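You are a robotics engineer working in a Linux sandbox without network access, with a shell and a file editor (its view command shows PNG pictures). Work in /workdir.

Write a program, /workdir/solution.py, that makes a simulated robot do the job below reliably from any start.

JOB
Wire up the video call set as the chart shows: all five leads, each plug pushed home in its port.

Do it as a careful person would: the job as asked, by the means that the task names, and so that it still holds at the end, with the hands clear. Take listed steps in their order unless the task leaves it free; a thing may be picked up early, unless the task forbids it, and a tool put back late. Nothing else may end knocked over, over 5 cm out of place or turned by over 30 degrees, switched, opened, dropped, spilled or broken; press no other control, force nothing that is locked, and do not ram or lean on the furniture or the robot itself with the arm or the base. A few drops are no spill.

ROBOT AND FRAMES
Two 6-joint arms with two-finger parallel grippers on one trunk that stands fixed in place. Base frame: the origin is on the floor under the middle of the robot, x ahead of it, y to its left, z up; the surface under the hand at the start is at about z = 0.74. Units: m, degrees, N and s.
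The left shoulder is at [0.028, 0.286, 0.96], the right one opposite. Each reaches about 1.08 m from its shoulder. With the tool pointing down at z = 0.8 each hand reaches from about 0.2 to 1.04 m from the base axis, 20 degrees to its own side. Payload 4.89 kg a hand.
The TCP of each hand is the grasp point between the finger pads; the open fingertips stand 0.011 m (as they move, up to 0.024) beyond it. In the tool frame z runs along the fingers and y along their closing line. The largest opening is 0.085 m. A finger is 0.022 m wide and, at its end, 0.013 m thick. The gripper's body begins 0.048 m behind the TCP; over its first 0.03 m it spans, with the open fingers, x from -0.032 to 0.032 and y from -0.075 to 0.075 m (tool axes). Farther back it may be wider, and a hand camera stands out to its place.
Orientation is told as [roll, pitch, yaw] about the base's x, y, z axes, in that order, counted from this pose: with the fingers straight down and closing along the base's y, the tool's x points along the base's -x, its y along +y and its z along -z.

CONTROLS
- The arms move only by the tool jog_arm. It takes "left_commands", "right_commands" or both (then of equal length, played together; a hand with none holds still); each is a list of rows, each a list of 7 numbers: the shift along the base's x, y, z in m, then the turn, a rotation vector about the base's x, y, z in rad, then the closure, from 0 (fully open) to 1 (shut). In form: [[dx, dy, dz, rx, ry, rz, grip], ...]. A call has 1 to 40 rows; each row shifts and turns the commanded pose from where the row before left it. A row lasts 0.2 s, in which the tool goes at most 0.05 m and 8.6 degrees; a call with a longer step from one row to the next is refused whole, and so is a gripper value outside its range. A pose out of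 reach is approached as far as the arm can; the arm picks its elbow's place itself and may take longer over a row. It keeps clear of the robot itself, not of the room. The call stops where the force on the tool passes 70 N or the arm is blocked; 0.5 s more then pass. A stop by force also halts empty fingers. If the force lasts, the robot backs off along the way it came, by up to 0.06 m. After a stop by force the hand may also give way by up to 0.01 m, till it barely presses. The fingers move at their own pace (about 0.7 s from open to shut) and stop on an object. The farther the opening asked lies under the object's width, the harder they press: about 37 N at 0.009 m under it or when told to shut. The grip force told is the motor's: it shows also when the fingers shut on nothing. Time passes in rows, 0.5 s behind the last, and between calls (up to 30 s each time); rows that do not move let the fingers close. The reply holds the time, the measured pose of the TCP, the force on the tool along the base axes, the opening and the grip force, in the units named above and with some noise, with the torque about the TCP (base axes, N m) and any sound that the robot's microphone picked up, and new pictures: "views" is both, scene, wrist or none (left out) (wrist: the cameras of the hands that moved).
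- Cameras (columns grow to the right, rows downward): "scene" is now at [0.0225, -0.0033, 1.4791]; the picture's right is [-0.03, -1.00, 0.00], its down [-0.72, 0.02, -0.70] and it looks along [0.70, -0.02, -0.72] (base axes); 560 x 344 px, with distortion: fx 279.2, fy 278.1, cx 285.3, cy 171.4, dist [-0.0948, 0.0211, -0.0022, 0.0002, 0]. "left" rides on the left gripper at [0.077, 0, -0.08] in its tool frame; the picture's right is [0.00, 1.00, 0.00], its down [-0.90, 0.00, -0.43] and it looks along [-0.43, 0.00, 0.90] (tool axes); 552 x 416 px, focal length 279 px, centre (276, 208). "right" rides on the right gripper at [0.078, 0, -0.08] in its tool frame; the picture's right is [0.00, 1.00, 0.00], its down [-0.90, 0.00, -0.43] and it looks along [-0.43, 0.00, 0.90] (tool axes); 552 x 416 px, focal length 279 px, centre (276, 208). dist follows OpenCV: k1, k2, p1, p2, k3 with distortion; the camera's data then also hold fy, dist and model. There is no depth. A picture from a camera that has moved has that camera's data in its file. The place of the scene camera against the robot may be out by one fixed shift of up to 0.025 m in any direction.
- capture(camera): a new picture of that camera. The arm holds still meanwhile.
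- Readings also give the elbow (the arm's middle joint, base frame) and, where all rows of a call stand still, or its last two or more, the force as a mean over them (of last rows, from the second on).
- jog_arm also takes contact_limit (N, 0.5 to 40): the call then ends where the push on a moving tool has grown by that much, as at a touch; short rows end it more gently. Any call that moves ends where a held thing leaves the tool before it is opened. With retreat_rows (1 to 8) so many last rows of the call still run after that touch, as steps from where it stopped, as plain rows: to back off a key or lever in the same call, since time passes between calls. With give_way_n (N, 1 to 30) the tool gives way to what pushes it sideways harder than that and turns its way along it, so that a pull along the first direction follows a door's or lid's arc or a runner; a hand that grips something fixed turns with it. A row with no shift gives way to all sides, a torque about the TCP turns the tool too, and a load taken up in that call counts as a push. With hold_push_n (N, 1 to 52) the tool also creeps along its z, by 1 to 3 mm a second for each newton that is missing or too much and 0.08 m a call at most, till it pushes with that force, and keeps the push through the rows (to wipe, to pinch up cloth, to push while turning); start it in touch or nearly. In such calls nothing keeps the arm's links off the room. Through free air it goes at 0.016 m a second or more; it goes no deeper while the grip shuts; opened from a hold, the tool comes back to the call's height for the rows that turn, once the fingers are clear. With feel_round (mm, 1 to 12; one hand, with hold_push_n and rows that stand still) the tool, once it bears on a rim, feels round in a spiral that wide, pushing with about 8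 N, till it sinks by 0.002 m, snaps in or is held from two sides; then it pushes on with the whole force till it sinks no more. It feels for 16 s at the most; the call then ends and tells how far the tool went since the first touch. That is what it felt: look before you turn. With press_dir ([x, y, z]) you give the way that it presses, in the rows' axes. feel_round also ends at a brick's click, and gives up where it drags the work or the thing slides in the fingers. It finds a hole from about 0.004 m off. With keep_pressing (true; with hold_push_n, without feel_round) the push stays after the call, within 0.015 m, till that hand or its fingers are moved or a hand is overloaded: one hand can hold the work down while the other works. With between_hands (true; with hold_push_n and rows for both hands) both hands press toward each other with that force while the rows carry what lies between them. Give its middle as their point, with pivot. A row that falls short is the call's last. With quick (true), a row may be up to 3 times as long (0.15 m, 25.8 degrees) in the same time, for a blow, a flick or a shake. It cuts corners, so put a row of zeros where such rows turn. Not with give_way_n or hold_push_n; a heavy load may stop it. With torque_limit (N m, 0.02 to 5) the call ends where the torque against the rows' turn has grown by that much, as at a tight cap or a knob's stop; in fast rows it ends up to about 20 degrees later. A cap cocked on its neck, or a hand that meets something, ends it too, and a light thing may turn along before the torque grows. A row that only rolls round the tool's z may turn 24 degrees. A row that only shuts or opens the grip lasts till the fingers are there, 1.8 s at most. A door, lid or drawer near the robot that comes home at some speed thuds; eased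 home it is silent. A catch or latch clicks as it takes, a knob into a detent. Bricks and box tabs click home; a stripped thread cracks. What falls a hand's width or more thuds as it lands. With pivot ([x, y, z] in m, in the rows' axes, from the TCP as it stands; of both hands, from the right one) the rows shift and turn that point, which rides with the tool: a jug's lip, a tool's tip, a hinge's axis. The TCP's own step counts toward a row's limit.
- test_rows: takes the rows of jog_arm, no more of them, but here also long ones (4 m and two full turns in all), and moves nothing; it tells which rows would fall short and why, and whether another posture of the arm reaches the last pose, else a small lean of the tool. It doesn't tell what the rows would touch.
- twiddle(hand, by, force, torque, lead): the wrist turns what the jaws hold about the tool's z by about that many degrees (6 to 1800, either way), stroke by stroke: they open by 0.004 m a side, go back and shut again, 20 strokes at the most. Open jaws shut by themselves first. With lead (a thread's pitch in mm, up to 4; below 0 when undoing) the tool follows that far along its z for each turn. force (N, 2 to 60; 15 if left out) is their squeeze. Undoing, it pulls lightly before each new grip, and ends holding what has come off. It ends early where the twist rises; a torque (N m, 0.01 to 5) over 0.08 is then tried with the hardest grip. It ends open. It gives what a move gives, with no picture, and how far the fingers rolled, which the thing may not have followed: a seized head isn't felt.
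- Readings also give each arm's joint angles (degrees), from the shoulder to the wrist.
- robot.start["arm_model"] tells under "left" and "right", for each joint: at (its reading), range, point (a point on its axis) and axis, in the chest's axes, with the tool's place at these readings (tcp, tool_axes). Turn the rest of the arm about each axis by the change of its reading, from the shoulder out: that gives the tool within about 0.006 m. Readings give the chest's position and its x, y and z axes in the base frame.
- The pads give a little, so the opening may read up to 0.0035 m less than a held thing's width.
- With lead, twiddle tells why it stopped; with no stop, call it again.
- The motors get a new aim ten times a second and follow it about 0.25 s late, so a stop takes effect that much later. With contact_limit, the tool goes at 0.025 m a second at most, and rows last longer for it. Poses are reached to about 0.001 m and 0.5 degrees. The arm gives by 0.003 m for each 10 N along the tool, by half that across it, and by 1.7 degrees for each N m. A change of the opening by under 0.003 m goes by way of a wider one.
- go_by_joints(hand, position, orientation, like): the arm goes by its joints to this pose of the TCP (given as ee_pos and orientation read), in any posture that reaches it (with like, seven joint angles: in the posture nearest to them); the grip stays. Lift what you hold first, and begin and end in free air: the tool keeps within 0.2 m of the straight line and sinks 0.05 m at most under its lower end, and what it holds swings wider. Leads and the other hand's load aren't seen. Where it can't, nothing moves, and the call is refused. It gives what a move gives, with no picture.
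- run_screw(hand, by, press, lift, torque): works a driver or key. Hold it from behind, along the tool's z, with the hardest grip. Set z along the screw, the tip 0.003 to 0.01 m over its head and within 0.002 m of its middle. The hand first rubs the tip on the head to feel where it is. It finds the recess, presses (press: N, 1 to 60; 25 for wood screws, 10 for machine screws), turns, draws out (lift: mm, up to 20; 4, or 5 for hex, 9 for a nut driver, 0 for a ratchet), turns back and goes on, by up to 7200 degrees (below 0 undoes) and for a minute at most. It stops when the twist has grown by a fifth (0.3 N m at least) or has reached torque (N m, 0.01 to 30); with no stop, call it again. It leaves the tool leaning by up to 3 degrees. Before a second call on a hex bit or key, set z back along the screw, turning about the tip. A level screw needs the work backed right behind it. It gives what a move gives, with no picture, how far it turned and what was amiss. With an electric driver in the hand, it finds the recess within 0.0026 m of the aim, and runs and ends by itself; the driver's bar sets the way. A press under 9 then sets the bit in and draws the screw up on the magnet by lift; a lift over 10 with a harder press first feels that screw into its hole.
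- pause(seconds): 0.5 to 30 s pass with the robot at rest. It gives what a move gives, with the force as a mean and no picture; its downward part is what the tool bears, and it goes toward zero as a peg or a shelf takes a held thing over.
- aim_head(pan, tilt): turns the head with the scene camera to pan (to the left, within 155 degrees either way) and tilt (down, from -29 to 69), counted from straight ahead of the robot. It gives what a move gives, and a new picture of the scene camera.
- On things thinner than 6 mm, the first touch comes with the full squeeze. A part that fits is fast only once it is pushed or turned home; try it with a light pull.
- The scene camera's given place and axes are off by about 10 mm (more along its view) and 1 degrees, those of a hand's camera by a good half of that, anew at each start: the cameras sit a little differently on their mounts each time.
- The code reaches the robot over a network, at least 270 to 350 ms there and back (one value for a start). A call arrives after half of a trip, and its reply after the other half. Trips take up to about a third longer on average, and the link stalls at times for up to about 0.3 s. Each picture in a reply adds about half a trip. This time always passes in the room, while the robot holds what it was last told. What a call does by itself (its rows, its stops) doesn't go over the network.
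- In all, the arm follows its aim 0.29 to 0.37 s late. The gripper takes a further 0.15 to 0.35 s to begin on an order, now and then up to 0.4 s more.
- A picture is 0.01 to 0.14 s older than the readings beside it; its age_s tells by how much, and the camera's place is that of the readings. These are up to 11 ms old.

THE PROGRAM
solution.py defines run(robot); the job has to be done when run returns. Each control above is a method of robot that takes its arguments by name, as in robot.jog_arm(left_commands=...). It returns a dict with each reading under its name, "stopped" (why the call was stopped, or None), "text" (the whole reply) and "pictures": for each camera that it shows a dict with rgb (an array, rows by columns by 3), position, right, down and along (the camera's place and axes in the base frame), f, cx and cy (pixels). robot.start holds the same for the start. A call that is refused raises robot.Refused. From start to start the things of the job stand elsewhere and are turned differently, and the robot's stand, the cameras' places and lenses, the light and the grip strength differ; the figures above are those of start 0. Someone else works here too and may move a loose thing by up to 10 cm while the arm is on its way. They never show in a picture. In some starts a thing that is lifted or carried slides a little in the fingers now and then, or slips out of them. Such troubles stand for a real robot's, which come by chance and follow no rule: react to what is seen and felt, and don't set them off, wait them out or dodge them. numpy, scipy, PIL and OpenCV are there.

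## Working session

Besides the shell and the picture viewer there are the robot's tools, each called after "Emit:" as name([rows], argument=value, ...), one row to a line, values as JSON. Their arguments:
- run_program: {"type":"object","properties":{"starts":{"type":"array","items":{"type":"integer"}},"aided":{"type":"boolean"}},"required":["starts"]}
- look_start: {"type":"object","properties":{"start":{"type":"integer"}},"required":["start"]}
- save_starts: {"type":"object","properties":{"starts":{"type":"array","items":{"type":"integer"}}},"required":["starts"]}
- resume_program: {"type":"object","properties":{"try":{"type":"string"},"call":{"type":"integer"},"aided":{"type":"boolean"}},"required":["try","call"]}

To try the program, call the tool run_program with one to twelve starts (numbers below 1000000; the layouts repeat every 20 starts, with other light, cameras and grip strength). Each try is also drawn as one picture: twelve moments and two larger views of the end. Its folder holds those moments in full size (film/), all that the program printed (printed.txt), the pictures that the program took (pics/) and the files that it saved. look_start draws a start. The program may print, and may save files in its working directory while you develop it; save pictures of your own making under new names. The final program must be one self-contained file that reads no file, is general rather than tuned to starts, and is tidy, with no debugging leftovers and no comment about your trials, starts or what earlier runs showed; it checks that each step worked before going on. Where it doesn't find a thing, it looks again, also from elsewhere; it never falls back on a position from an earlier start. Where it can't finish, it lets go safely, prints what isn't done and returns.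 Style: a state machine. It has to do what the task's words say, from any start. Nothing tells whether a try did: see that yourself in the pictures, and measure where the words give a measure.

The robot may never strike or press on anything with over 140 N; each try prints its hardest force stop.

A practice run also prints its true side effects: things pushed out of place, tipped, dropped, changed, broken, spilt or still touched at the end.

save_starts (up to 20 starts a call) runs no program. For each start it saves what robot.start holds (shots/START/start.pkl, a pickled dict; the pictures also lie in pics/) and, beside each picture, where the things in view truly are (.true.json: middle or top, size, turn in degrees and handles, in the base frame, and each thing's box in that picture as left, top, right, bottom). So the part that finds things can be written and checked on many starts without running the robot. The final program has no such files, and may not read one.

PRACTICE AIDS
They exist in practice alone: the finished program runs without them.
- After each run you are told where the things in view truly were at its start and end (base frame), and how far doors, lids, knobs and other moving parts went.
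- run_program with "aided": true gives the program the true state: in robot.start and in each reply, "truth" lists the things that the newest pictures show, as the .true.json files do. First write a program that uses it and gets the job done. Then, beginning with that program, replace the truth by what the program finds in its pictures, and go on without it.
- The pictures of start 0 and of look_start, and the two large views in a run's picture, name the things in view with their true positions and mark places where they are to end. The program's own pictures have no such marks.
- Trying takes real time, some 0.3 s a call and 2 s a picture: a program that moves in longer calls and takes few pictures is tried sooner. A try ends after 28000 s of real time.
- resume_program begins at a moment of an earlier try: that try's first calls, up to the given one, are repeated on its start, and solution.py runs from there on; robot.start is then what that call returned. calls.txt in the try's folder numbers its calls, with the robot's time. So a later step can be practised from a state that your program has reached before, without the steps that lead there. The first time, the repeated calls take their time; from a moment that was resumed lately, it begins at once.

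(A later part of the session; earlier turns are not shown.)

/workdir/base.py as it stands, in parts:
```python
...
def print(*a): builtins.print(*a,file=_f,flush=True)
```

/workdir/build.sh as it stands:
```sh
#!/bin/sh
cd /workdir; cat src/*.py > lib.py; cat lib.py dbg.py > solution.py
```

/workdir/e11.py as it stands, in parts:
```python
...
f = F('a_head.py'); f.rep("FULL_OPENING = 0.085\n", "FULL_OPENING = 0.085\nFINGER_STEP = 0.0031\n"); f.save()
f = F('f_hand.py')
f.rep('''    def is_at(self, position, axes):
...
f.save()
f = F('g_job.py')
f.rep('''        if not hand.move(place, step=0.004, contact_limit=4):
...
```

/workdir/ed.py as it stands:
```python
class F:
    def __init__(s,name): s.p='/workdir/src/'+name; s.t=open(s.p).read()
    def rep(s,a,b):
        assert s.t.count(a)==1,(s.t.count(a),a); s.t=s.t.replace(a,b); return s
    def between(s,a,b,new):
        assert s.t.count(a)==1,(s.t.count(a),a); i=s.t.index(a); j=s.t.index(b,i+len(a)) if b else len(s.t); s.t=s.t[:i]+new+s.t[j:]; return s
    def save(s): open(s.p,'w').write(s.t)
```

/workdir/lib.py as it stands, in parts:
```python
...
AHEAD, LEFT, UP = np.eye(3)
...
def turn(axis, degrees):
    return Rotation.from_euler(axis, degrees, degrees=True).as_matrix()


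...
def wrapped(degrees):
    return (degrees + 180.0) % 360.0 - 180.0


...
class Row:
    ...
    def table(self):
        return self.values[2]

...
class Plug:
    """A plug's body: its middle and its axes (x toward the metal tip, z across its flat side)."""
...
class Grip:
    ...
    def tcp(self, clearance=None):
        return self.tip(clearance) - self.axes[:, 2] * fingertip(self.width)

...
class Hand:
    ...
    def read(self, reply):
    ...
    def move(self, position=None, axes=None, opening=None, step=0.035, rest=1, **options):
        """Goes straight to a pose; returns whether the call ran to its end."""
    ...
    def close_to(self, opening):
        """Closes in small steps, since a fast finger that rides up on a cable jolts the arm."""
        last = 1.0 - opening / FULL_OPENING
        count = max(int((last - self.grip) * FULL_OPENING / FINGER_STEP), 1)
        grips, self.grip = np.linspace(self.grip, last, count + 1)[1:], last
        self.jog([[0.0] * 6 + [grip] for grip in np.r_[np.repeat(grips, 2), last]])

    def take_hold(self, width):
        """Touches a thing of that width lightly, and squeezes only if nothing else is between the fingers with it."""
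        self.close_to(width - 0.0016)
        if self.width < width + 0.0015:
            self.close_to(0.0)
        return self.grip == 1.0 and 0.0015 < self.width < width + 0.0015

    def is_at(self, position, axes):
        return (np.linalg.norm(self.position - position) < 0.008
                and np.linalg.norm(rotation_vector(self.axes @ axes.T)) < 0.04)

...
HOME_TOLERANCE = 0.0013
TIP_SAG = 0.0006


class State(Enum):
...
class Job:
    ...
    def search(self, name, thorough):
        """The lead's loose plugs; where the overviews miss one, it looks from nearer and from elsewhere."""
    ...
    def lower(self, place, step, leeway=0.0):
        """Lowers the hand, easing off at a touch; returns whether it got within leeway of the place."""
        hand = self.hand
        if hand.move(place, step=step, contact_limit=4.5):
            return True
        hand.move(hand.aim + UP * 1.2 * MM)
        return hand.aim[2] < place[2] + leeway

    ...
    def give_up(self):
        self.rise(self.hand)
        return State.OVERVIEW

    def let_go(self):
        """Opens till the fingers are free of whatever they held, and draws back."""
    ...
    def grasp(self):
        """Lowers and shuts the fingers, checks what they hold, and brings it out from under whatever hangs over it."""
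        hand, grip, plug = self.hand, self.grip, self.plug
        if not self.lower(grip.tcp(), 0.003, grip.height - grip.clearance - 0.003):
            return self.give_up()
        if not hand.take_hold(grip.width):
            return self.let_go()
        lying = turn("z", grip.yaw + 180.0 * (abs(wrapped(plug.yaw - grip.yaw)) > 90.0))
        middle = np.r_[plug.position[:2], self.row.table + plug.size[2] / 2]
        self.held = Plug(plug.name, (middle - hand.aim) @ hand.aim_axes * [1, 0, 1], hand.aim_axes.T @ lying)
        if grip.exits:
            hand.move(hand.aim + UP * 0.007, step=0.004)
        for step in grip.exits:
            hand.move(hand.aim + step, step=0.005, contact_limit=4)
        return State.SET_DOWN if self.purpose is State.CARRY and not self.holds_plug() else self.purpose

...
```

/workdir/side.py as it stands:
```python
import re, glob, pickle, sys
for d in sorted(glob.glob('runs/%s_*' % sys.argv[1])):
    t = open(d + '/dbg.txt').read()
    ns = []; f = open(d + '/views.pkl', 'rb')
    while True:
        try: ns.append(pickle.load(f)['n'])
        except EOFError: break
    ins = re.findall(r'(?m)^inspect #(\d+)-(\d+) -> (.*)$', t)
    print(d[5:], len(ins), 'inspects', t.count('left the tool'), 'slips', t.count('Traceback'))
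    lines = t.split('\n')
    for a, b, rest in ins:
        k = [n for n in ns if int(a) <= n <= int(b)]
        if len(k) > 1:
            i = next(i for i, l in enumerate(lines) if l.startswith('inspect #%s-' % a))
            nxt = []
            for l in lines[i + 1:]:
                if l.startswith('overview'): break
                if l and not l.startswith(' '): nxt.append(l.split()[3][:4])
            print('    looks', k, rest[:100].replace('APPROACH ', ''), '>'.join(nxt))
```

Emit:
run_program(starts=[20553,173,113,33,53,73], aided=true)

```text
start 20553: the program ran to its end; ended at 684 s after 306 calls; force stops 0; side effects: none; picture: runs/037_start20553/film.png
truly, at the start (base frame, m): green lead middle [0.612, 0.016, 0.742]; green plug middle [0.709, 0.109, 0.745], turned -59.0 degrees; green plug middle [0.74, 0.058, 0.745], turned -59.0 degrees; red lead middle [0.636, 0.214, 0.742]; red plug middle [0.769, 0.216, 0.745], turned -102.0 degrees; red plug middle [0.756, 0.158, 0.745], turned -102.0 degrees; blue lead middle [0.558, -0.109, 0.743]; blue plug middle [0.652, -0.014, 0.745], turned -57.0 degrees; blue plug middle [0.68, -0.061, 0.746], turned -56.0 degrees; yellow lead middle [0.661, -0.299, 0.742]; yellow plug middle [0.789, -0.34, 0.746], turned -120.0 degrees; yellow plug middle [0.759, -0.392, 0.746], turned -120.0 degrees; white lead middle [0.654, -0.122, 0.743]; white plug middle [0.773, -0.067, 0.746], turned -76.0 degrees; white plug middle [0.787, -0.125, 0.746], turned -78.0 degrees; power supply middle [0.62, 0.4, 0.781], turned 0.0 degrees
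truly, at the end (base frame, m): green lead middle [0.677, 0.164, 0.753]; green plug middle [0.803, 0.092, 0.77], turned -90.0 degrees; red lead middle [0.681, 0.135, 0.754]; red plug middle [0.799, 0.176, 0.77], turned -91.0 degrees; red plug middle [0.799, 0.032, 0.769], turned -90.0 degrees; blue lead middle [0.677, -0.094, 0.755]; blue plug middle [0.8, -0.029, 0.771], turned -88.0 degrees; blue plug middle [0.8, -0.108, 0.771], turned -90.0 degrees; yellow lead middle [0.676, -0.24, 0.752]; yellow plug middle [0.803, -0.168, 0.77], turned -90.0 degrees; yellow plug middle [0.803, -0.308, 0.77], turned -90.0 degrees; white lead middle [0.705, -0.238, 0.757]; white plug middle [0.801, -0.228, 0.77], turned -90.0 degrees; white plug middle [0.801, -0.368, 0.77], turned -91.0 degrees; power supply middle [0.62, 0.4, 0.781], turned 0.0 degrees; blue drive middle [0.71, -0.54, 0.748], turned -94.0 degrees
All five leads are plugged in.

start 173: the program ran to its end; ended at 936 s after 412 calls; force stops 0; side effects: none; picture: runs/037_start173/film.png
truly, at the start (base frame, m): green lead middle [0.612, 0.016, 0.742]; green plug middle [0.709, 0.11, 0.745], turned -59.0 degrees; green plug middle [0.74, 0.058, 0.745], turned -59.0 degrees; red lead middle [0.636, 0.215, 0.742]; red plug middle [0.769, 0.217, 0.745], turned -102.0 degrees; red plug middle [0.756, 0.158, 0.745], turned -102.0 degrees; blue lead middle [0.558, -0.109, 0.743]; blue plug middle [0.652, -0.014, 0.745], turned -57.0 degrees; blue plug middle [0.68, -0.061, 0.746], turned -56.0 degrees; yellow lead middle [0.661, -0.299, 0.742]; yellow plug middle [0.789, -0.34, 0.746], turned -120.0 degrees; yellow plug middle [0.759, -0.391, 0.746], turned -120.0 degrees; white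 lead middle [0.654, -0.122, 0.743]; white plug middle [0.773, -0.067, 0.746], turned -76.0 degrees; white plug middle [0.787, -0.124, 0.746], turned -78.0 degrees; power supply middle [0.62, 0.4, 0.781], turned 0.0 degrees
truly, at the end (base frame, m): green lead middle [0.677, 0.165, 0.754]; green plug middle [0.803, 0.258, 0.77], turned -90.0 degrees; green plug middle [0.803, 0.092, 0.77], turned -90.0 degrees; red lead middle [0.681, 0.135, 0.754]; red plug middle [0.799, 0.176, 0.77], turned -90.0 degrees; red plug middle [0.799, 0.032, 0.769], turned -90.0 degrees; blue lead middle [0.677, -0.092, 0.754]; blue plug middle [0.8, -0.028, 0.77], turned -90.0 degrees; blue plug middle [0.8, -0.108, 0.772], turned -89.0 degrees; yellow lead middle [0.677, -0.245, 0.751]; yellow plug middle [0.803, -0.167, 0.77], turned -91.0 degrees; yellow plug middle [0.804, -0.308, 0.77], turned -90.0 degrees; white lead middle [0.709, -0.236, 0.757]; white plug middle [0.801, -0.228, 0.77], turned -90.0 degrees; white plug middle [0.801, -0.367, 0.77], turned -91.0 degrees; power supply middle [0.62, 0.4, 0.781], turned 0.0 degrees
All five leads are plugged in.

start 113: the program ran to its end; ended at 741 s after 314 calls; force stops 0; side effects: none; picture: runs/037_start113/film.png
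truly, at the start (base frame, m): green lead middle [0.612, 0.016, 0.742]; green plug middle [0.709, 0.109, 0.745], turned -59.0 degrees; green plug middle [0.74, 0.058, 0.745], turned -59.0 degrees; red lead middle [0.636, 0.214, 0.742]; red plug middle [0.769, 0.216, 0.745], turned -102.0 degrees; red plug middle [0.756, 0.158, 0.745], turned -102.0 degrees; blue lead middle [0.558, -0.109, 0.743]; blue plug middle [0.652, -0.014, 0.745], turned -57.0 degrees; blue plug middle [0.68, -0.061, 0.746], turned -56.0 degrees; yellow lead middle [0.661, -0.299, 0.742]; yellow plug middle [0.789, -0.34, 0.746], turned -120.0 degrees; yellow plug middle [0.759, -0.392, 0.746], turned -120.0 degrees; white lead middle [0.654, -0.122, 0.743]; white plug middle [0.773, -0.067, 0.746], turned -76.0 degrees; white plug middle [0.787, -0.125, 0.746], turned -78.0 degrees; power supply middle [0.62, 0.4, 0.781], turned 0.0 degrees
truly, at the end (base frame, m): green lead middle [0.677, 0.165, 0.754]; green plug middle [0.803, 0.258, 0.77], turned -90.0 degrees; green plug middle [0.803, 0.092, 0.77], turned -90.0 degrees; red lead middle [0.681, 0.135, 0.754]; red plug middle [0.799, 0.176, 0.77], turned -90.0 degrees; red plug middle [0.799, 0.032, 0.769], turned -90.0 degrees; blue lead middle [0.677, -0.093, 0.754]; blue plug middle [0.801, -0.028, 0.77], turned -90.0 degrees; blue plug middle [0.8, -0.108, 0.771], turned -90.0 degrees; yellow lead middle [0.676, -0.237, 0.752]; yellow plug middle [0.803, -0.168, 0.77], turned -90.0 degrees; yellow plug middle [0.803, -0.308, 0.77], turned -90.0 degrees; white lead middle [0.707, -0.238, 0.757]; white plug middle [0.801, -0.228, 0.77], turned -90.0 degrees; white plug middle [0.801, -0.368, 0.77], turned -90.0 degrees; power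 supply middle [0.62, 0.4, 0.781], turned 0.0 degrees
All five leads are plugged in.

start 33: the program ran to its end; ended at 745 s after 318 calls; force stops 0; side effects: none; picture: runs/037_start33/film.png
truly, at the start (base frame, m): green lead middle [0.612, 0.016, 0.742]; green plug middle [0.709, 0.109, 0.745], turned -59.0 degrees; green plug middle [0.74, 0.058, 0.745], turned -59.0 degrees; red lead middle [0.636, 0.214, 0.742]; red plug middle [0.769, 0.216, 0.745], turned -102.0 degrees; red plug middle [0.756, 0.158, 0.745], turned -102.0 degrees; blue lead middle [0.558, -0.109, 0.743]; blue plug middle [0.652, -0.014, 0.745], turned -57.0 degrees; blue plug middle [0.68, -0.061, 0.746], turned -56.0 degrees; yellow lead middle [0.661, -0.299, 0.742]; yellow plug middle [0.789, -0.34, 0.746], turned -120.0 degrees; yellow plug middle [0.759, -0.392, 0.746], turned -120.0 degrees; white lead middle [0.654, -0.122, 0.743]; white plug middle [0.773, -0.067, 0.746], turned -76.0 degrees; white plug middle [0.787, -0.125, 0.746], turned -78.0 degrees; power supply middle [0.62, 0.4, 0.781], turned 0.0 degrees
truly, at the end (base frame, m): green lead middle [0.677, 0.164, 0.754]; green plug middle [0.803, 0.092, 0.77], turned -90.0 degrees; red lead middle [0.681, 0.135, 0.754]; red plug middle [0.799, 0.176, 0.77], turned -90.0 degrees; red plug middle [0.799, 0.032, 0.769], turned -90.0 degrees; blue lead middle [0.677, -0.092, 0.753]; blue plug middle [0.801, -0.028, 0.77], turned -90.0 degrees; blue plug middle [0.801, -0.108, 0.77], turned -90.0 degrees; yellow lead middle [0.677, -0.245, 0.752]; yellow plug middle [0.803, -0.168, 0.77], turned -90.0 degrees; yellow plug middle [0.803, -0.308, 0.77], turned -90.0 degrees; white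 lead middle [0.708, -0.237, 0.756]; white plug middle [0.801, -0.228, 0.77], turned -90.0 degrees; white plug middle [0.801, -0.368, 0.77], turned -91.0 degrees; power supply middle [0.62, 0.4, 0.781], turned 0.0 degrees; blue drive middle [0.71, -0.54, 0.748], turned -94.0 degrees
All five leads are plugged in.

start 53: the program ran to its end; ended at 632 s after 269 calls; force stops 0; side effects: none; picture: runs/037_start53/film.png
truly, at the start (base frame, m): green lead middle [0.612, 0.016, 0.742]; green plug middle [0.709, 0.109, 0.745], turned -59.0 degrees; green plug middle [0.74, 0.058, 0.745], turned -59.0 degrees; red lead middle [0.636, 0.214, 0.742]; red plug middle [0.769, 0.216, 0.745], turned -102.0 degrees; red plug middle [0.756, 0.158, 0.745], turned -102.0 degrees; blue lead middle [0.558, -0.109, 0.743]; blue plug middle [0.652, -0.014, 0.745], turned -57.0 degrees; blue plug middle [0.68, -0.061, 0.746], turned -56.0 degrees; yellow lead middle [0.661, -0.299, 0.742]; yellow plug middle [0.789, -0.34, 0.746], turned -120.0 degrees; yellow plug middle [0.759, -0.392, 0.746], turned -120.0 degrees; white lead middle [0.654, -0.122, 0.743]; white plug middle [0.773, -0.067, 0.746], turned -76.0 degrees; white plug middle [0.787, -0.125, 0.746], turned -78.0 degrees; power supply middle [0.62, 0.4, 0.781], turned 0.0 degrees
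truly, at the end (base frame, m): green lead middle [0.677, 0.165, 0.754]; green plug middle [0.803, 0.092, 0.77], turned -90.0 degrees; red lead middle [0.681, 0.136, 0.754]; red plug middle [0.799, 0.176, 0.77], turned -91.0 degrees; red plug middle [0.799, 0.033, 0.769], turned -91.0 degrees; blue lead middle [0.677, -0.093, 0.754]; blue plug middle [0.8, -0.028, 0.77], turned -90.0 degrees; blue plug middle [0.8, -0.108, 0.771], turned -90.0 degrees; yellow lead middle [0.676, -0.237, 0.752]; yellow plug middle [0.803, -0.168, 0.77], turned -90.0 degrees; yellow plug middle [0.803, -0.308, 0.77], turned -90.0 degrees; white lead middle [0.707, -0.237, 0.757]; white plug middle [0.801, -0.228, 0.77], turned -90.0 degrees; white plug middle [0.801, -0.368, 0.77], turned -90.0 degrees; power supply middle [0.62, 0.4, 0.781], turned 0.0 degrees; blue drive middle [0.71, -0.54, 0.748], turned -94.0 degrees
All five leads are plugged in.

start 73: the program ran to its end; ended at 673 s after 289 calls; force stops 0; side effects: none; picture: runs/037_start73/film.png
truly, at the start (base frame, m): green lead middle [0.612, 0.016, 0.742]; green plug middle [0.709, 0.109, 0.745], turned -59.0 degrees; green plug middle [0.74, 0.058, 0.745], turned -59.0 degrees; red lead middle [0.636, 0.214, 0.742]; red plug middle [0.769, 0.216, 0.745], turned -102.0 degrees; red plug middle [0.756, 0.158, 0.745], turned -102.0 degrees; blue lead middle [0.558, -0.109, 0.743]; blue plug middle [0.652, -0.014, 0.745], turned -57.0 degrees; blue plug middle [0.68, -0.061, 0.746], turned -56.0 degrees; yellow lead middle [0.661, -0.299, 0.742]; yellow plug middle [0.789, -0.34, 0.746], turned -120.0 degrees; yellow plug middle [0.759, -0.392, 0.746], turned -120.0 degrees; white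 lead middle [0.654, -0.122, 0.743]; white plug middle [0.773, -0.067, 0.746], turned -76.0 degrees; white plug middle [0.787, -0.125, 0.746], turned -78.0 degrees; orange drive middle [0.56, -0.54, 0.748], turned -87.0 degrees
truly, at the end (base frame, m): green lead middle [0.677, 0.165, 0.754]; green plug middle [0.803, 0.258, 0.77], turned -90.0 degrees; green plug middle [0.803, 0.092, 0.77], turned -90.0 degrees; red lead middle [0.681, 0.136, 0.754]; red plug middle [0.799, 0.176, 0.77], turned -90.0 degrees; red plug middle [0.799, 0.032, 0.769], turned -91.0 degrees; blue lead middle [0.675, -0.084, 0.752]; blue plug middle [0.8, -0.028, 0.77], turned -90.0 degrees; blue plug middle [0.8, -0.108, 0.77], turned -90.0 degrees; yellow lead middle [0.735, -0.188, 0.767]; yellow plug middle [0.803, -0.167, 0.771], turned -93.0 degrees; yellow plug middle [0.803, -0.308, 0.77], turned -90.0 degrees; white lead middle [0.727, -0.225, 0.759]; white plug middle [0.801, -0.228, 0.77], turned -90.0 degrees; white plug middle [0.801, -0.368, 0.77], turned -91.0 degrees; power supply middle [0.62, 0.4, 0.781], turned 0.0 degrees
All five leads are plugged in.
```

```bash
cd /workdir && python3 side.py 037; grep -h "close #" runs/037_start20553/dbg.txt | head -30; grep -l "passed its limit" runs/037*/dbg.txt
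```

```text
037_start113 12 inspects 0 slips 0
037_start173 18 inspects 0 slips 0
037_start20553 11 inspects 0 slips 0
037_start33 12 inspects 1 slips 0
037_start53 11 inspects 0 slips 0
037_start73 12 inspects 0 slips 0
   close #34 to 10.4: w12.2 g4 dz 0.1 F [-0.1 -0. 0.3] 2.3s
   close #35 to 0.0: w12.2 g28 dz 0.0 F [0. 0.1 0. ] 2.9s
   close #53 to 13.4: w15.0 g3 dz 0.2 F [-0. 0. -0.1] 2.3s
   close #54 to 0.0: w14.9 g29 dz 0.0 F [-0. -0.1 1.4] 3.1s
   close #71 to 13.4: w14.9 g4 dz -0.1 F [0.1 -0.1 -0. ] 2.3s
   close #72 to 0.0: w14.9 g29 dz 0.0 F [-0. 0.1 0.1] 3.1s
   close #90 to 10.4: w12.1 g4 dz -0.1 F [0.2 0.1 0.3] 2.3s
   close #91 to 0.0: w12.1 g29 dz 0.0 F [-0.1 0.3 0.1] 2.7s
   close #109 to 10.4: w12.0 g5 dz 0.0 F [-0.2 0. 0.1] 2.3s
   close #110 to 0.0: w12.0 g29 dz 0.0 F [0.2 -0.1 -0. ] 2.7s
   close #130 to 15.4: w17.0 g4 dz 0.1 F [0. 0.2 0.1] 2.3s
   close #131 to 0.0: w17.0 g29 dz 0.1 F [-0.1 -0.2 -0. ] 3.3s
   close #157 to 15.4: w16.8 g5 dz 0.2 F [0.1 0. 0.3] 2.2s
   close #158 to 0.0: w16.8 g29 dz 0.1 F [-0. 0.1 0. ] 3.0s
   close #178 to 18.4: w19.9 g4 dz 0.2 F [0.1 -0.1 0.1] 2.3s
   close #179 to 0.0: w19.9 g29 dz 0.0 F [0.1 -0.1 -0.1] 3.9s
   close #198 to 18.4: w20.1 g5 dz 0.2 F [-0. 0. -0.] 2.3s
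   close #199 to 0.0: w20.1 g29 dz 0.1 F [0.1 -0.1 0. ] 3.5s
   close #218 to 9.4: w11.4 g3 dz 0.1 F [-0.1 -0.2 0.1] 2.3s
   close #219 to 0.0: w11.4 g29 dz 0.0 F [-0.2 -0. 0.1] 2.5s
   close #239 to 9.4: w10.9 g5 dz 0.4 F [-0.1 0.3 0.6] 2.4s
   close #240 to 0.0: w10.9 g22 dz 0.0 F [0.1 0. 0.1] 3.0s
   close #268 to 0.0: w20.2 g29 dz 1.1 F [-0.6 3.6 1.2] 5.9s
```

```bash
cd /workdir && cat > cl.py <<'EOF'
import re, glob, sys
n = 0
for d in sorted(glob.glob('runs/%s_*' % sys.argv[1])):
    L = open(d + '/dbg.txt').read().split('\n')
    for i, l in enumerate(L):
        m = re.match(r'\s*close #(\d+) to (\S+): w(\S+) g(\S+) dz (\S+)', l)
        if not m: continue
        to, w, g, dz = map(float, m.groups()[1:]); n += to > 0
        if (to > 0 and abs(w - to - 1.6) > 0.9) or abs(dz) > 0.7:
            nxt = next(x for x in L[i:] if x and not x.startswith(' '))
            print(d[5:], l.strip()[:75], '|', nxt[:40])
print(n, 'table grips')
EOF
python3 cl.py 037; grep -E "^(inspect|reseat|unplug|set_down|pull_clear|carry.*SET_DOWN|insert.*SET_DOWN| +gap [45])" runs/037_start173/dbg.txt | cut -c1-140 | sed -n 6,40p
```

```text
037_start113 close #153 to 15.4: w18.6 g13 dz 0.1 F [0.3 -0.1 -0. ] 2.6s | grasp #152-156 -> OVERVIEW w31.0 g0 
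037_start173 close #154 to 15.4: w18.9 g10 dz 0.3 F [-0. -0.1 0. ] 2.9s | grasp #153-157 -> OVERVIEW w30.9 g0 
037_start173 close #171 to 15.4: w18.7 g11 dz 0.1 F [0.1 -0.2 0.1] 2.5s | grasp #170-174 -> OVERVIEW w30.6 g0 
037_start173 close #205 to 15.4: w18.3 g10 dz 0.2 F [0. -0. 0.6] 2.3s | grasp #204-208 -> SET_DOWN w1.6 g31 
037_start173 close #206 to 0.0: w1.6 g31 dz 2.8 F [-1. -0.1 6.3] 4.8s | grasp #204-208 -> SET_DOWN w1.6 g31 
037_start173 close #256 to 2.4: w5.5 g8 dz 0.0 F [-0.1 -0.1 -0.1] 3.3s | grasp #254-259 -> OVERVIEW w17.5 g0 
037_start173 close #353 to 15.4: w18.5 g9 dz 0.2 F [0.2 0.2 0.4] 2.3s | grasp #352-356 -> CARRY w17.3 g31 
037_start173 close #354 to 0.0: w17.3 g30 dz 1.4 F [-0.1 0.1 0.2] 3.3s | grasp #352-356 -> CARRY w17.3 g31 
037_start20553 close #268 to 0.0: w20.2 g29 dz 1.1 F [-0.6 3.6 1.2] 5.9s | reseat #266-268 -> INSERT 
037_start33 close #155 to 15.4: w18.7 g11 dz 0.1 F [0.5 0.2 -0. ] 2.5s | grasp #154-158 -> OVERVIEW w31.1 g0 
037_start33 close #252 to 9.4: w11.2 g4 dz 1.8 F [-0.2 0.8 0.6] 2.5s | grasp #251-255 -> CARRY w10.7 g37 
037_start53 close #154 to 15.4: w17.3 g5 dz -1.5 F [0.2 0.1 0.5] 2.4s | grasp #153-157 -> CARRY w16.8 g25 
037_start73 close #155 to 15.4: w18.7 g13 dz 0.1 F [-0.1 0.1 -0. ] 2.5s | grasp #154-158 -> OVERVIEW w31.0 g0 
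037_start73 close #172 to 15.4: w18.5 g14 dz 0.0 F [0.1 0. -0.1] 3.0s | grasp #171-175 -> CARRY w17.0 g33 
037_start73 close #250 to 9.4: w11.4 g6 dz 0.8 F [0.2 0.7 1.1] 3.1s | grasp #249-253 -> CARRY w11.1 g40 
73 table grips
inspect #103-105 -> APPROACH port 7 r w[-43 1] y24 q1.05 try 1 CARRY tilt 15 yaw 24 shift -2 clr 1.0 
inspect #122-124 -> APPROACH port 4 l b[-165 53] y45 q1.04 try 1 CARRY tilt 8 yaw 45 shift -2 clr 4.5 entry [16. -16.] 
inspect #145-147 -> APPROACH port 5 r b[-109 -123] y35 q1.05 try 1 CARRY tilt 8 yaw 35 shift -2 clr 4.5 entry [-8. 20.] 
inspect #162-164 -> APPROACH port 5 r b[-109 -122] y34 q1.05 try 2 CARRY tilt 8 yaw 34 shift -2 clr 4.5 entry [-8. 20.] 
inspect #179-181 -> APPROACH port 5 r b[-108 -120] y34 q1.05 try 3 SET_DOWN tilt 0 yaw 34 shift 0 clr 4.5 entry [-8. 20.] 
inspect #196-198 -> APPROACH port 5 r b[-103 -130] y25 q1.04 try 4 SET_DOWN tilt 0 yaw 25 shift 0 clr 4.5 entry [-8. 20.] 
set_down #209-211 -> OVERVIEW 
inspect #216-218 -> APPROACH port 5 r b[-108 -111] y37 q1.04 try 4 SET_DOWN tilt 0 yaw 37 shift 0 clr 4.5 entry [-8. 20.] 
inspect #233-235 -> APPROACH port 5 r b[-101 -128] y23 q1.04 try 5 PULL_CLEAR tilt 0 yaw 15 shift -44 clr 0.0 entry [0. 20.] 
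inspect #247-249 -> APPROACH port 5 r b[-100 -127] y25 q1.04 try 7 PULL_CLEAR tilt 0 yaw 1 shift -73 clr 0.0 entry [0. -24.] 
inspect #264-266 -> APPROACH port 3 l r[-59 227] y-12 q1.00 try 1 CARRY tilt 15 yaw -12 shift -2 clr 1.0 
inspect #285-286 -> APPROACH port 1 l r[-44 283] y15 q0.81 try 1 CARRY tilt 15 yaw 15 shift -2 clr 1.0 
inspect #303-304 -> APPROACH port 0 l g[-108 177] y31 q1.05 try 1 CARRY tilt 15 yaw 32 shift -2 clr 1.0 
inspect #321-323 -> APPROACH port 2 l g[-58 120] y-18 q1.05 try 1 CARRY tilt 15 yaw -18 shift -2 clr 4.5 entry [8. 16.] 
inspect #344-346 -> APPROACH port 5 r b[-103 -127] y28 q1.05 try 8 CARRY tilt 8 yaw 28 shift -2 clr 4.5 entry [-8. 20.] 
   gap 5 #372-377 4.5
reseat #378-380 -> INSERT 
   gap 4 #398-399 0.5
   gap 5 #400-402 -0.4
```

```bash
cd /workdir && cat > e12.py <<'EOF'
from ed import F
f = F('f_hand.py')
f.between("    def take_hold(self, width):", "    def is_at(", "")
f.save()
f = F('g_job.py')
f.rep("TIP_SAG = 0.0006\n", "TIP_SAG = 0.0006\nLIGHT_PRESS = 0.0016\n")
f.between('''        """Lowers and shuts the fingers, checks''', '''        for step in grip.exits:''', '''        """Lowers the fingers and feels the plug's width before squeezing: with a cable beside it, it is left; if it
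        lies aslant, it is lifted first, so as not to be levered against the table. Then brings it into the open."""
        hand, grip, plug = self.hand, self.grip, self.plug
        if not self.lower(grip.tcp(), 0.003, grip.height - grip.clearance - 0.003):
            return self.give_up()
        hand.close_to(grip.width - LIGHT_PRESS)
        if hand.width > grip.width + 0.003:
            return self.let_go()
        lying = turn("z", grip.yaw + 180.0 * (abs(wrapped(plug.yaw - grip.yaw)) > 90.0))
        middle = np.r_[plug.position[:2], self.row.table + plug.size[2] / 2]
        self.held = Plug(plug.name, (middle - hand.aim) @ hand.aim_axes * [1, 0, 1], hand.aim_axes.T @ lying)
        lifted = hand.aim + UP * 0.007
        if hand.width > grip.width + 0.0008 and self.purpose is not State.PULL_CLEAR:
            hand.move(lifted, step=0.002)
        hand.close_to(0.0)
        if hand.width < 0.002:
            return self.let_go()
        if grip.exits:
            hand.move(lifted, step=0.004)
''')
f.save()
EOF
python3 e12.py && ./build.sh && awk 'length>120' lib.py; python3 -m py_compile solution.py; python3 - <<'EOF'
import re, glob, numpy as np, collections
W = dict(r=20, g=11, b=17, y=15, w=12); E = collections.defaultdict(list)
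for f in glob.glob('/workdir/runs/02[2-9]_*/dbg.txt') + glob.glob('/workdir/runs/03[0-4]_*/dbg.txt'):
    for e in re.split(r'(?m)^(?=inspect )', open(f).read())[1:]:
        m = re.search(r'port \d \w (\w)\[.*? (CARRY|PULL_CLEAR)', e.split('\n')[0]); g = re.search(r'(?m)^grasp \S+ -> (CARRY|PULL_CLEAR) w(\S+)', e)
        if m and g: E[m[1] if m[2] == 'CARRY' else 'cable ' + m[1]].append(float(g[2]) - (W[m[1]] if m[2] == 'CARRY' else 0))
for k, v in E.items(): v = np.array(v); print(k, len(v), np.round(np.percentile(v, [1, 50, 90, 99]), 1), (v > 0.8).sum())
EOF
```

```text
w 105 [-0.3  0.   0.2  0.3] 0
y 108 [-0.5  0.1  0.3  0.4] 0
b 119 [-0.4  0.1  0.3  0.5] 0
g 110 [-0.6  0.1  0.3  0.5] 0
r 112 [-0.2  0.   0.2  0.6] 0
cable b 1 [3. 3. 3. 3.] 1
cable g 3 [2.1 3.3 3.4 3.4] 3
cable w 1 [3.2 3.2 3.2 3.2] 1
```

Emit:
run_program(starts=[173,113,33,73,93,11], aided=true)

```text
start 173: the program ran to its end; ended at 678 s after 297 calls; force stops 0; side effects: none; picture: runs/038_start173/film.png
truly, at the start (base frame, m): green lead middle [0.612, 0.016, 0.742]; green plug middle [0.709, 0.11, 0.745], turned -59.0 degrees; green plug middle [0.74, 0.058, 0.745], turned -59.0 degrees; red lead middle [0.636, 0.215, 0.742]; red plug middle [0.769, 0.217, 0.745], turned -102.0 degrees; red plug middle [0.756, 0.158, 0.745], turned -102.0 degrees; blue lead middle [0.558, -0.109, 0.743]; blue plug middle [0.652, -0.014, 0.745], turned -57.0 degrees; blue plug middle [0.68, -0.061, 0.746], turned -56.0 degrees; yellow lead middle [0.661, -0.299, 0.742]; yellow plug middle [0.789, -0.34, 0.746], turned -120.0 degrees; yellow plug middle [0.759, -0.391, 0.746], turned -120.0 degrees; white lead middle [0.654, -0.122, 0.743]; white plug middle [0.773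, -0.067, 0.746], turned -76.0 degrees; white plug middle [0.787, -0.124, 0.746], turned -78.0 degrees; power supply middle [0.62, 0.4, 0.781], turned 0.0 degrees
truly, at the end (base frame, m): green lead middle [0.678, 0.164, 0.754]; green plug middle [0.803, 0.258, 0.77], turned -90.0 degrees; green plug middle [0.803, 0.092, 0.77], turned -90.0 degrees; red lead middle [0.681, 0.134, 0.754]; red plug middle [0.799, 0.176, 0.77], turned -90.0 degrees; red plug middle [0.799, 0.032, 0.769], turned -90.0 degrees; blue lead middle [0.678, -0.095, 0.755]; blue plug middle [0.8, -0.028, 0.77], turned -90.0 degrees; blue plug middle [0.8, -0.108, 0.771], turned -90.0 degrees; yellow lead middle [0.676, -0.236, 0.753]; yellow plug middle [0.804, -0.167, 0.77], turned -90.0 degrees; yellow plug middle [0.804, -0.307, 0.77], turned -90.0 degrees; white lead middle [0.704, -0.239, 0.757]; white plug middle [0.801, -0.228, 0.77], turned -90.0 degrees; white plug middle [0.801, -0.368, 0.77], turned -90.0 degrees; power supply middle [0.62, 0.4, 0.781], turned 0.0 degrees
All five leads are plugged in.

start 113: the program ran to its end; ended at 778 s after 326 calls; force stops 0; side effects: none; picture: runs/038_start113/film.png
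truly, at the start (base frame, m): green lead middle [0.612, 0.016, 0.742]; green plug middle [0.709, 0.109, 0.745], turned -59.0 degrees; green plug middle [0.74, 0.058, 0.745], turned -59.0 degrees; red lead middle [0.636, 0.214, 0.742]; red plug middle [0.769, 0.216, 0.745], turned -102.0 degrees; red plug middle [0.756, 0.158, 0.745], turned -102.0 degrees; blue lead middle [0.558, -0.109, 0.743]; blue plug middle [0.652, -0.014, 0.745], turned -57.0 degrees; blue plug middle [0.68, -0.061, 0.746], turned -56.0 degrees; yellow lead middle [0.661, -0.299, 0.742]; yellow plug middle [0.789, -0.34, 0.746], turned -120.0 degrees; yellow plug middle [0.759, -0.392, 0.746], turned -120.0 degrees; white lead middle [0.654, -0.122, 0.743]; white plug middle [0.773, -0.067, 0.746], turned -76.0 degrees; white plug middle [0.787, -0.125, 0.746], turned -78.0 degrees; power supply middle [0.62, 0.4, 0.781], turned 0.0 degrees
truly, at the end (base frame, m): green lead middle [0.677, 0.165, 0.754]; green plug middle [0.803, 0.258, 0.77], turned -90.0 degrees; green plug middle [0.803, 0.092, 0.77], turned -90.0 degrees; red lead middle [0.681, 0.136, 0.754]; red plug middle [0.799, 0.176, 0.77], turned -90.0 degrees; red plug middle [0.799, 0.032, 0.769], turned -91.0 degrees; blue lead middle [0.676, -0.087, 0.753]; blue plug middle [0.8, -0.028, 0.77], turned -90.0 degrees; blue plug middle [0.8, -0.109, 0.771], turned -87.0 degrees; yellow lead middle [0.677, -0.247, 0.751]; yellow plug middle [0.804, -0.168, 0.77], turned -90.0 degrees; yellow plug middle [0.803, -0.308, 0.77], turned -90.0 degrees; white lead middle [0.712, -0.234, 0.756]; white plug middle [0.801, -0.228, 0.77], turned -90.0 degrees; white plug middle [0.801, -0.368, 0.77], turned -91.0 degrees; power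 supply middle [0.62, 0.4, 0.781], turned 0.0 degrees
All five leads are plugged in.

start 33: the program ran to its end; ended at 643 s after 268 calls; force stops 0; side effects: none; picture: runs/038_start33/film.png
truly, at the start (base frame, m): green lead middle [0.612, 0.016, 0.742]; green plug middle [0.709, 0.109, 0.745], turned -59.0 degrees; green plug middle [0.74, 0.058, 0.745], turned -59.0 degrees; red lead middle [0.636, 0.214, 0.742]; red plug middle [0.769, 0.216, 0.745], turned -102.0 degrees; red plug middle [0.756, 0.158, 0.745], turned -102.0 degrees; blue lead middle [0.558, -0.109, 0.743]; blue plug middle [0.652, -0.014, 0.745], turned -57.0 degrees; blue plug middle [0.68, -0.061, 0.746], turned -56.0 degrees; yellow lead middle [0.661, -0.299, 0.742]; yellow plug middle [0.789, -0.34, 0.746], turned -120.0 degrees; yellow plug middle [0.759, -0.392, 0.746], turned -120.0 degrees; white lead middle [0.654, -0.122, 0.743]; white plug middle [0.773, -0.067, 0.746], turned -76.0 degrees; white plug middle [0.787, -0.125, 0.746], turned -78.0 degrees; power supply middle [0.62, 0.4, 0.781], turned 0.0 degrees
truly, at the end (base frame, m): green lead middle [0.677, 0.165, 0.754]; green plug middle [0.803, 0.092, 0.77], turned -90.0 degrees; red lead middle [0.681, 0.136, 0.755]; red plug middle [0.799, 0.176, 0.77], turned -91.0 degrees; red plug middle [0.799, 0.032, 0.77], turned -91.0 degrees; blue lead middle [0.678, -0.094, 0.754]; blue plug middle [0.801, -0.028, 0.77], turned -90.0 degrees; blue plug middle [0.8, -0.108, 0.771], turned -90.0 degrees; yellow lead middle [0.676, -0.237, 0.752]; yellow plug middle [0.803, -0.168, 0.77], turned -90.0 degrees; yellow plug middle [0.803, -0.308, 0.77], turned -90.0 degrees; white lead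 middle [0.704, -0.239, 0.757]; white plug middle [0.801, -0.228, 0.77], turned -90.0 degrees; white plug middle [0.801, -0.368, 0.77], turned -90.0 degrees; power supply middle [0.62, 0.4, 0.781], turned 0.0 degrees; blue drive middle [0.71, -0.54, 0.748], turned -94.0 degrees
All five leads are plugged in.

start 73: the program ran to its end; ended at 673 s after 296 calls; force stops 0; side effects: none; picture: runs/038_start73/film.png
truly, at the start (base frame, m): green lead middle [0.612, 0.016, 0.742]; green plug middle [0.709, 0.109, 0.745], turned -59.0 degrees; green plug middle [0.74, 0.058, 0.745], turned -59.0 degrees; red lead middle [0.636, 0.214, 0.742]; red plug middle [0.769, 0.216, 0.745], turned -102.0 degrees; red plug middle [0.756, 0.158, 0.745], turned -102.0 degrees; blue lead middle [0.558, -0.109, 0.743]; blue plug middle [0.652, -0.014, 0.745], turned -57.0 degrees; blue plug middle [0.68, -0.061, 0.746], turned -56.0 degrees; yellow lead middle [0.661, -0.299, 0.742]; yellow plug middle [0.789, -0.34, 0.746], turned -120.0 degrees; yellow plug middle [0.759, -0.392, 0.746], turned -120.0 degrees; white lead middle [0.654, -0.122, 0.743]; white plug middle [0.773, -0.067, 0.746], turned -76.0 degrees; white plug middle [0.787, -0.125, 0.746], turned -78.0 degrees; orange drive middle [0.56, -0.54, 0.748], turned -87.0 degrees
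truly, at the end (base frame, m): green lead middle [0.677, 0.164, 0.754]; green plug middle [0.803, 0.258, 0.77], turned -90.0 degrees; green plug middle [0.803, 0.092, 0.77], turned -90.0 degrees; red lead middle [0.681, 0.135, 0.754]; red plug middle [0.799, 0.176, 0.77], turned -90.0 degrees; red plug middle [0.799, 0.032, 0.769], turned -90.0 degrees; blue lead middle [0.677, -0.092, 0.754]; blue plug middle [0.8, -0.028, 0.77], turned -90.0 degrees; blue plug middle [0.8, -0.108, 0.771], turned -90.0 degrees; yellow lead middle [0.676, -0.237, 0.753]; yellow plug middle [0.803, -0.168, 0.77], turned -90.0 degrees; yellow plug middle [0.803, -0.308, 0.77], turned -90.0 degrees; white lead middle [0.707, -0.237, 0.758]; white plug middle [0.801, -0.228, 0.77], turned -90.0 degrees; white plug middle [0.801, -0.368, 0.77], turned -90.0 degrees; power supply middle [0.62, 0.4, 0.781], turned 0.0 degrees
All five leads are plugged in.

start 93: the program ran to its end; ended at 701 s after 296 calls; force stops 0; side effects: none; picture: runs/038_start93/film.png
truly, at the start (base frame, m): green lead middle [0.612, 0.016, 0.742]; green plug middle [0.709, 0.109, 0.745], turned -59.0 degrees; green plug middle [0.74, 0.058, 0.745], turned -59.0 degrees; red lead middle [0.636, 0.214, 0.742]; red plug middle [0.769, 0.216, 0.745], turned -102.0 degrees; red plug middle [0.756, 0.158, 0.745], turned -102.0 degrees; blue lead middle [0.558, -0.109, 0.743]; blue plug middle [0.652, -0.014, 0.745], turned -57.0 degrees; blue plug middle [0.68, -0.061, 0.746], turned -56.0 degrees; yellow lead middle [0.661, -0.299, 0.742]; yellow plug middle [0.789, -0.34, 0.746], turned -120.0 degrees; yellow plug middle [0.759, -0.392, 0.746], turned -120.0 degrees; white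 lead middle [0.654, -0.122, 0.743]; white plug middle [0.773, -0.067, 0.746], turned -76.0 degrees; white plug middle [0.787, -0.125, 0.746], turned -78.0 degrees; power supply middle [0.62, 0.4, 0.781], turned 0.0 degrees
truly, at the end (base frame, m): green lead middle [0.677, 0.165, 0.753]; green plug middle [0.803, 0.258, 0.77], turned -90.0 degrees; green plug middle [0.803, 0.092, 0.77], turned -90.0 degrees; red lead middle [0.681, 0.135, 0.754]; red plug middle [0.799, 0.176, 0.77], turned -91.0 degrees; red plug middle [0.799, 0.032, 0.769], turned -90.0 degrees; blue lead middle [0.678, -0.094, 0.754]; blue plug middle [0.8, -0.028, 0.77], turned -90.0 degrees; blue plug middle [0.8, -0.108, 0.771], turned -90.0 degrees; yellow lead middle [0.676, -0.237, 0.752]; yellow plug middle [0.803, -0.168, 0.77], turned -90.0 degrees; yellow plug middle [0.804, -0.308, 0.77], turned -90.0 degrees; white lead middle [0.705, -0.239, 0.757]; white plug middle [0.801, -0.228, 0.77], turned -90.0 degrees; white plug middle [0.801, -0.368, 0.77], turned -90.0 degrees; power supply middle [0.62, 0.4, 0.781], turned 0.0 degrees
All five leads are plugged in.

start 11: the program ran to its end; ended at 568 s after 242 calls; force stops 0; side effects: none; picture: runs/038_start11/film.png
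truly, at the start (base frame, m): green lead middle [0.376, -0.019, 0.761]; green plug middle [0.505, 0.03, 0.745], turned 117.0 degrees; green plug middle [0.491, -0.073, 0.745], turned 39.0 degrees; red lead middle [0.486, 0.203, 0.742]; red plug middle [0.614, 0.166, 0.745], turned -119.0 degrees; red plug middle [0.584, 0.114, 0.745], turned -119.0 degrees; blue lead middle [0.498, -0.176, 0.742]; blue plug middle [0.614, -0.112, 0.745], turned -76.0 degrees; blue plug middle [0.631, -0.17, 0.745], turned -74.0 degrees; yellow lead middle [0.42, -0.407, 0.742]; yellow plug middle [0.553, -0.387, 0.746], turned -94.0 degrees; yellow plug middle [0.548, -0.446, 0.746], turned -94.0 degrees; white lead middle [0.406, -0.102, 0.743]; white plug middle [0.538, -0.098, 0.746], turned -100.0 degrees; white plug middle [0.527, -0.157, 0.747], turned -104.0 degrees; power supply middle [0.47, 0.35, 0.781], turned 0.0 degrees
truly, at the end (base frame, m): green lead middle [0.528, 0.118, 0.767]; green plug middle [0.653, 0.042, 0.77], turned -66.0 degrees; red lead middle [0.53, 0.083, 0.753]; red plug middle [0.649, 0.126, 0.77], turned -90.0 degrees; red plug middle [0.649, -0.018, 0.77], turned -90.0 degrees; blue lead middle [0.523, -0.113, 0.753]; blue plug middle [0.65, -0.078, 0.77], turned -90.0 degrees; blue plug middle [0.65, -0.158, 0.769], turned -90.0 degrees; yellow lead middle [0.525, -0.29, 0.752]; yellow plug middle [0.653, -0.218, 0.769], turned -90.0 degrees; yellow plug middle [0.654, -0.358, 0.77], turned -90.0 degrees; white lead middle [0.524, -0.351, 0.755]; white plug middle [0.651, -0.278, 0.77], turned -90.0 degrees; white plug middle [0.65, -0.418, 0.771], turned -90.0 degrees; power supply middle [0.47, 0.35, 0.781], turned 0.0 degrees; blue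 drive middle [0.56, -0.59, 0.748], turned -94.0 degrees
All five leads are plugged in.
```

```bash
cd /workdir && python3 side.py 038; python3 cl.py 038; grep -l "passed its limit" runs/038*/dbg.txt
```

```text
038_start11 10 inspects 0 slips 0
038_start113 13 inspects 1 slips 0
    looks [177, 179] port 5 r b[-122 -93] y50 q0.74 try 1 CARRY tilt 8 yaw 50 shift -2 clr 4.5 entry [-16. 16.]  GRAS>CARR>INSE>RELE>OVER
038_start173 11 inspects 0 slips 0
038_start33 11 inspects 0 slips 0
038_start73 11 inspects 0 slips 0
038_start93 11 inspects 0 slips 0
038_start113 close #153 to 15.4: w18.8 g10 dz 0.1 F [0.2 0.1 0.2] 2.4s | grasp #152-157 -> SET_DOWN w3.4 g11 
038_start113 close #285 to 9.4: w11.1 g6 dz -1.8 F [-0.3 0.6 0.5] 2.5s | grasp #284-288 -> CARRY w10.6 g33 
67 table grips
```

```bash
cd /workdir && ./build.sh && cp lib.py solution.py && cp lib.py old/lib_final5.py && cmp lib.py solution.py && python3 -m py_compile solution.py && awk 'length>120' solution.py | wc -l && wc -l solution.py && grep -n "open(\|truth\|dbg\|pickle\|imwrite\|\.save(" solution.py | head -20
```

```text
0
1388 solution.py
```

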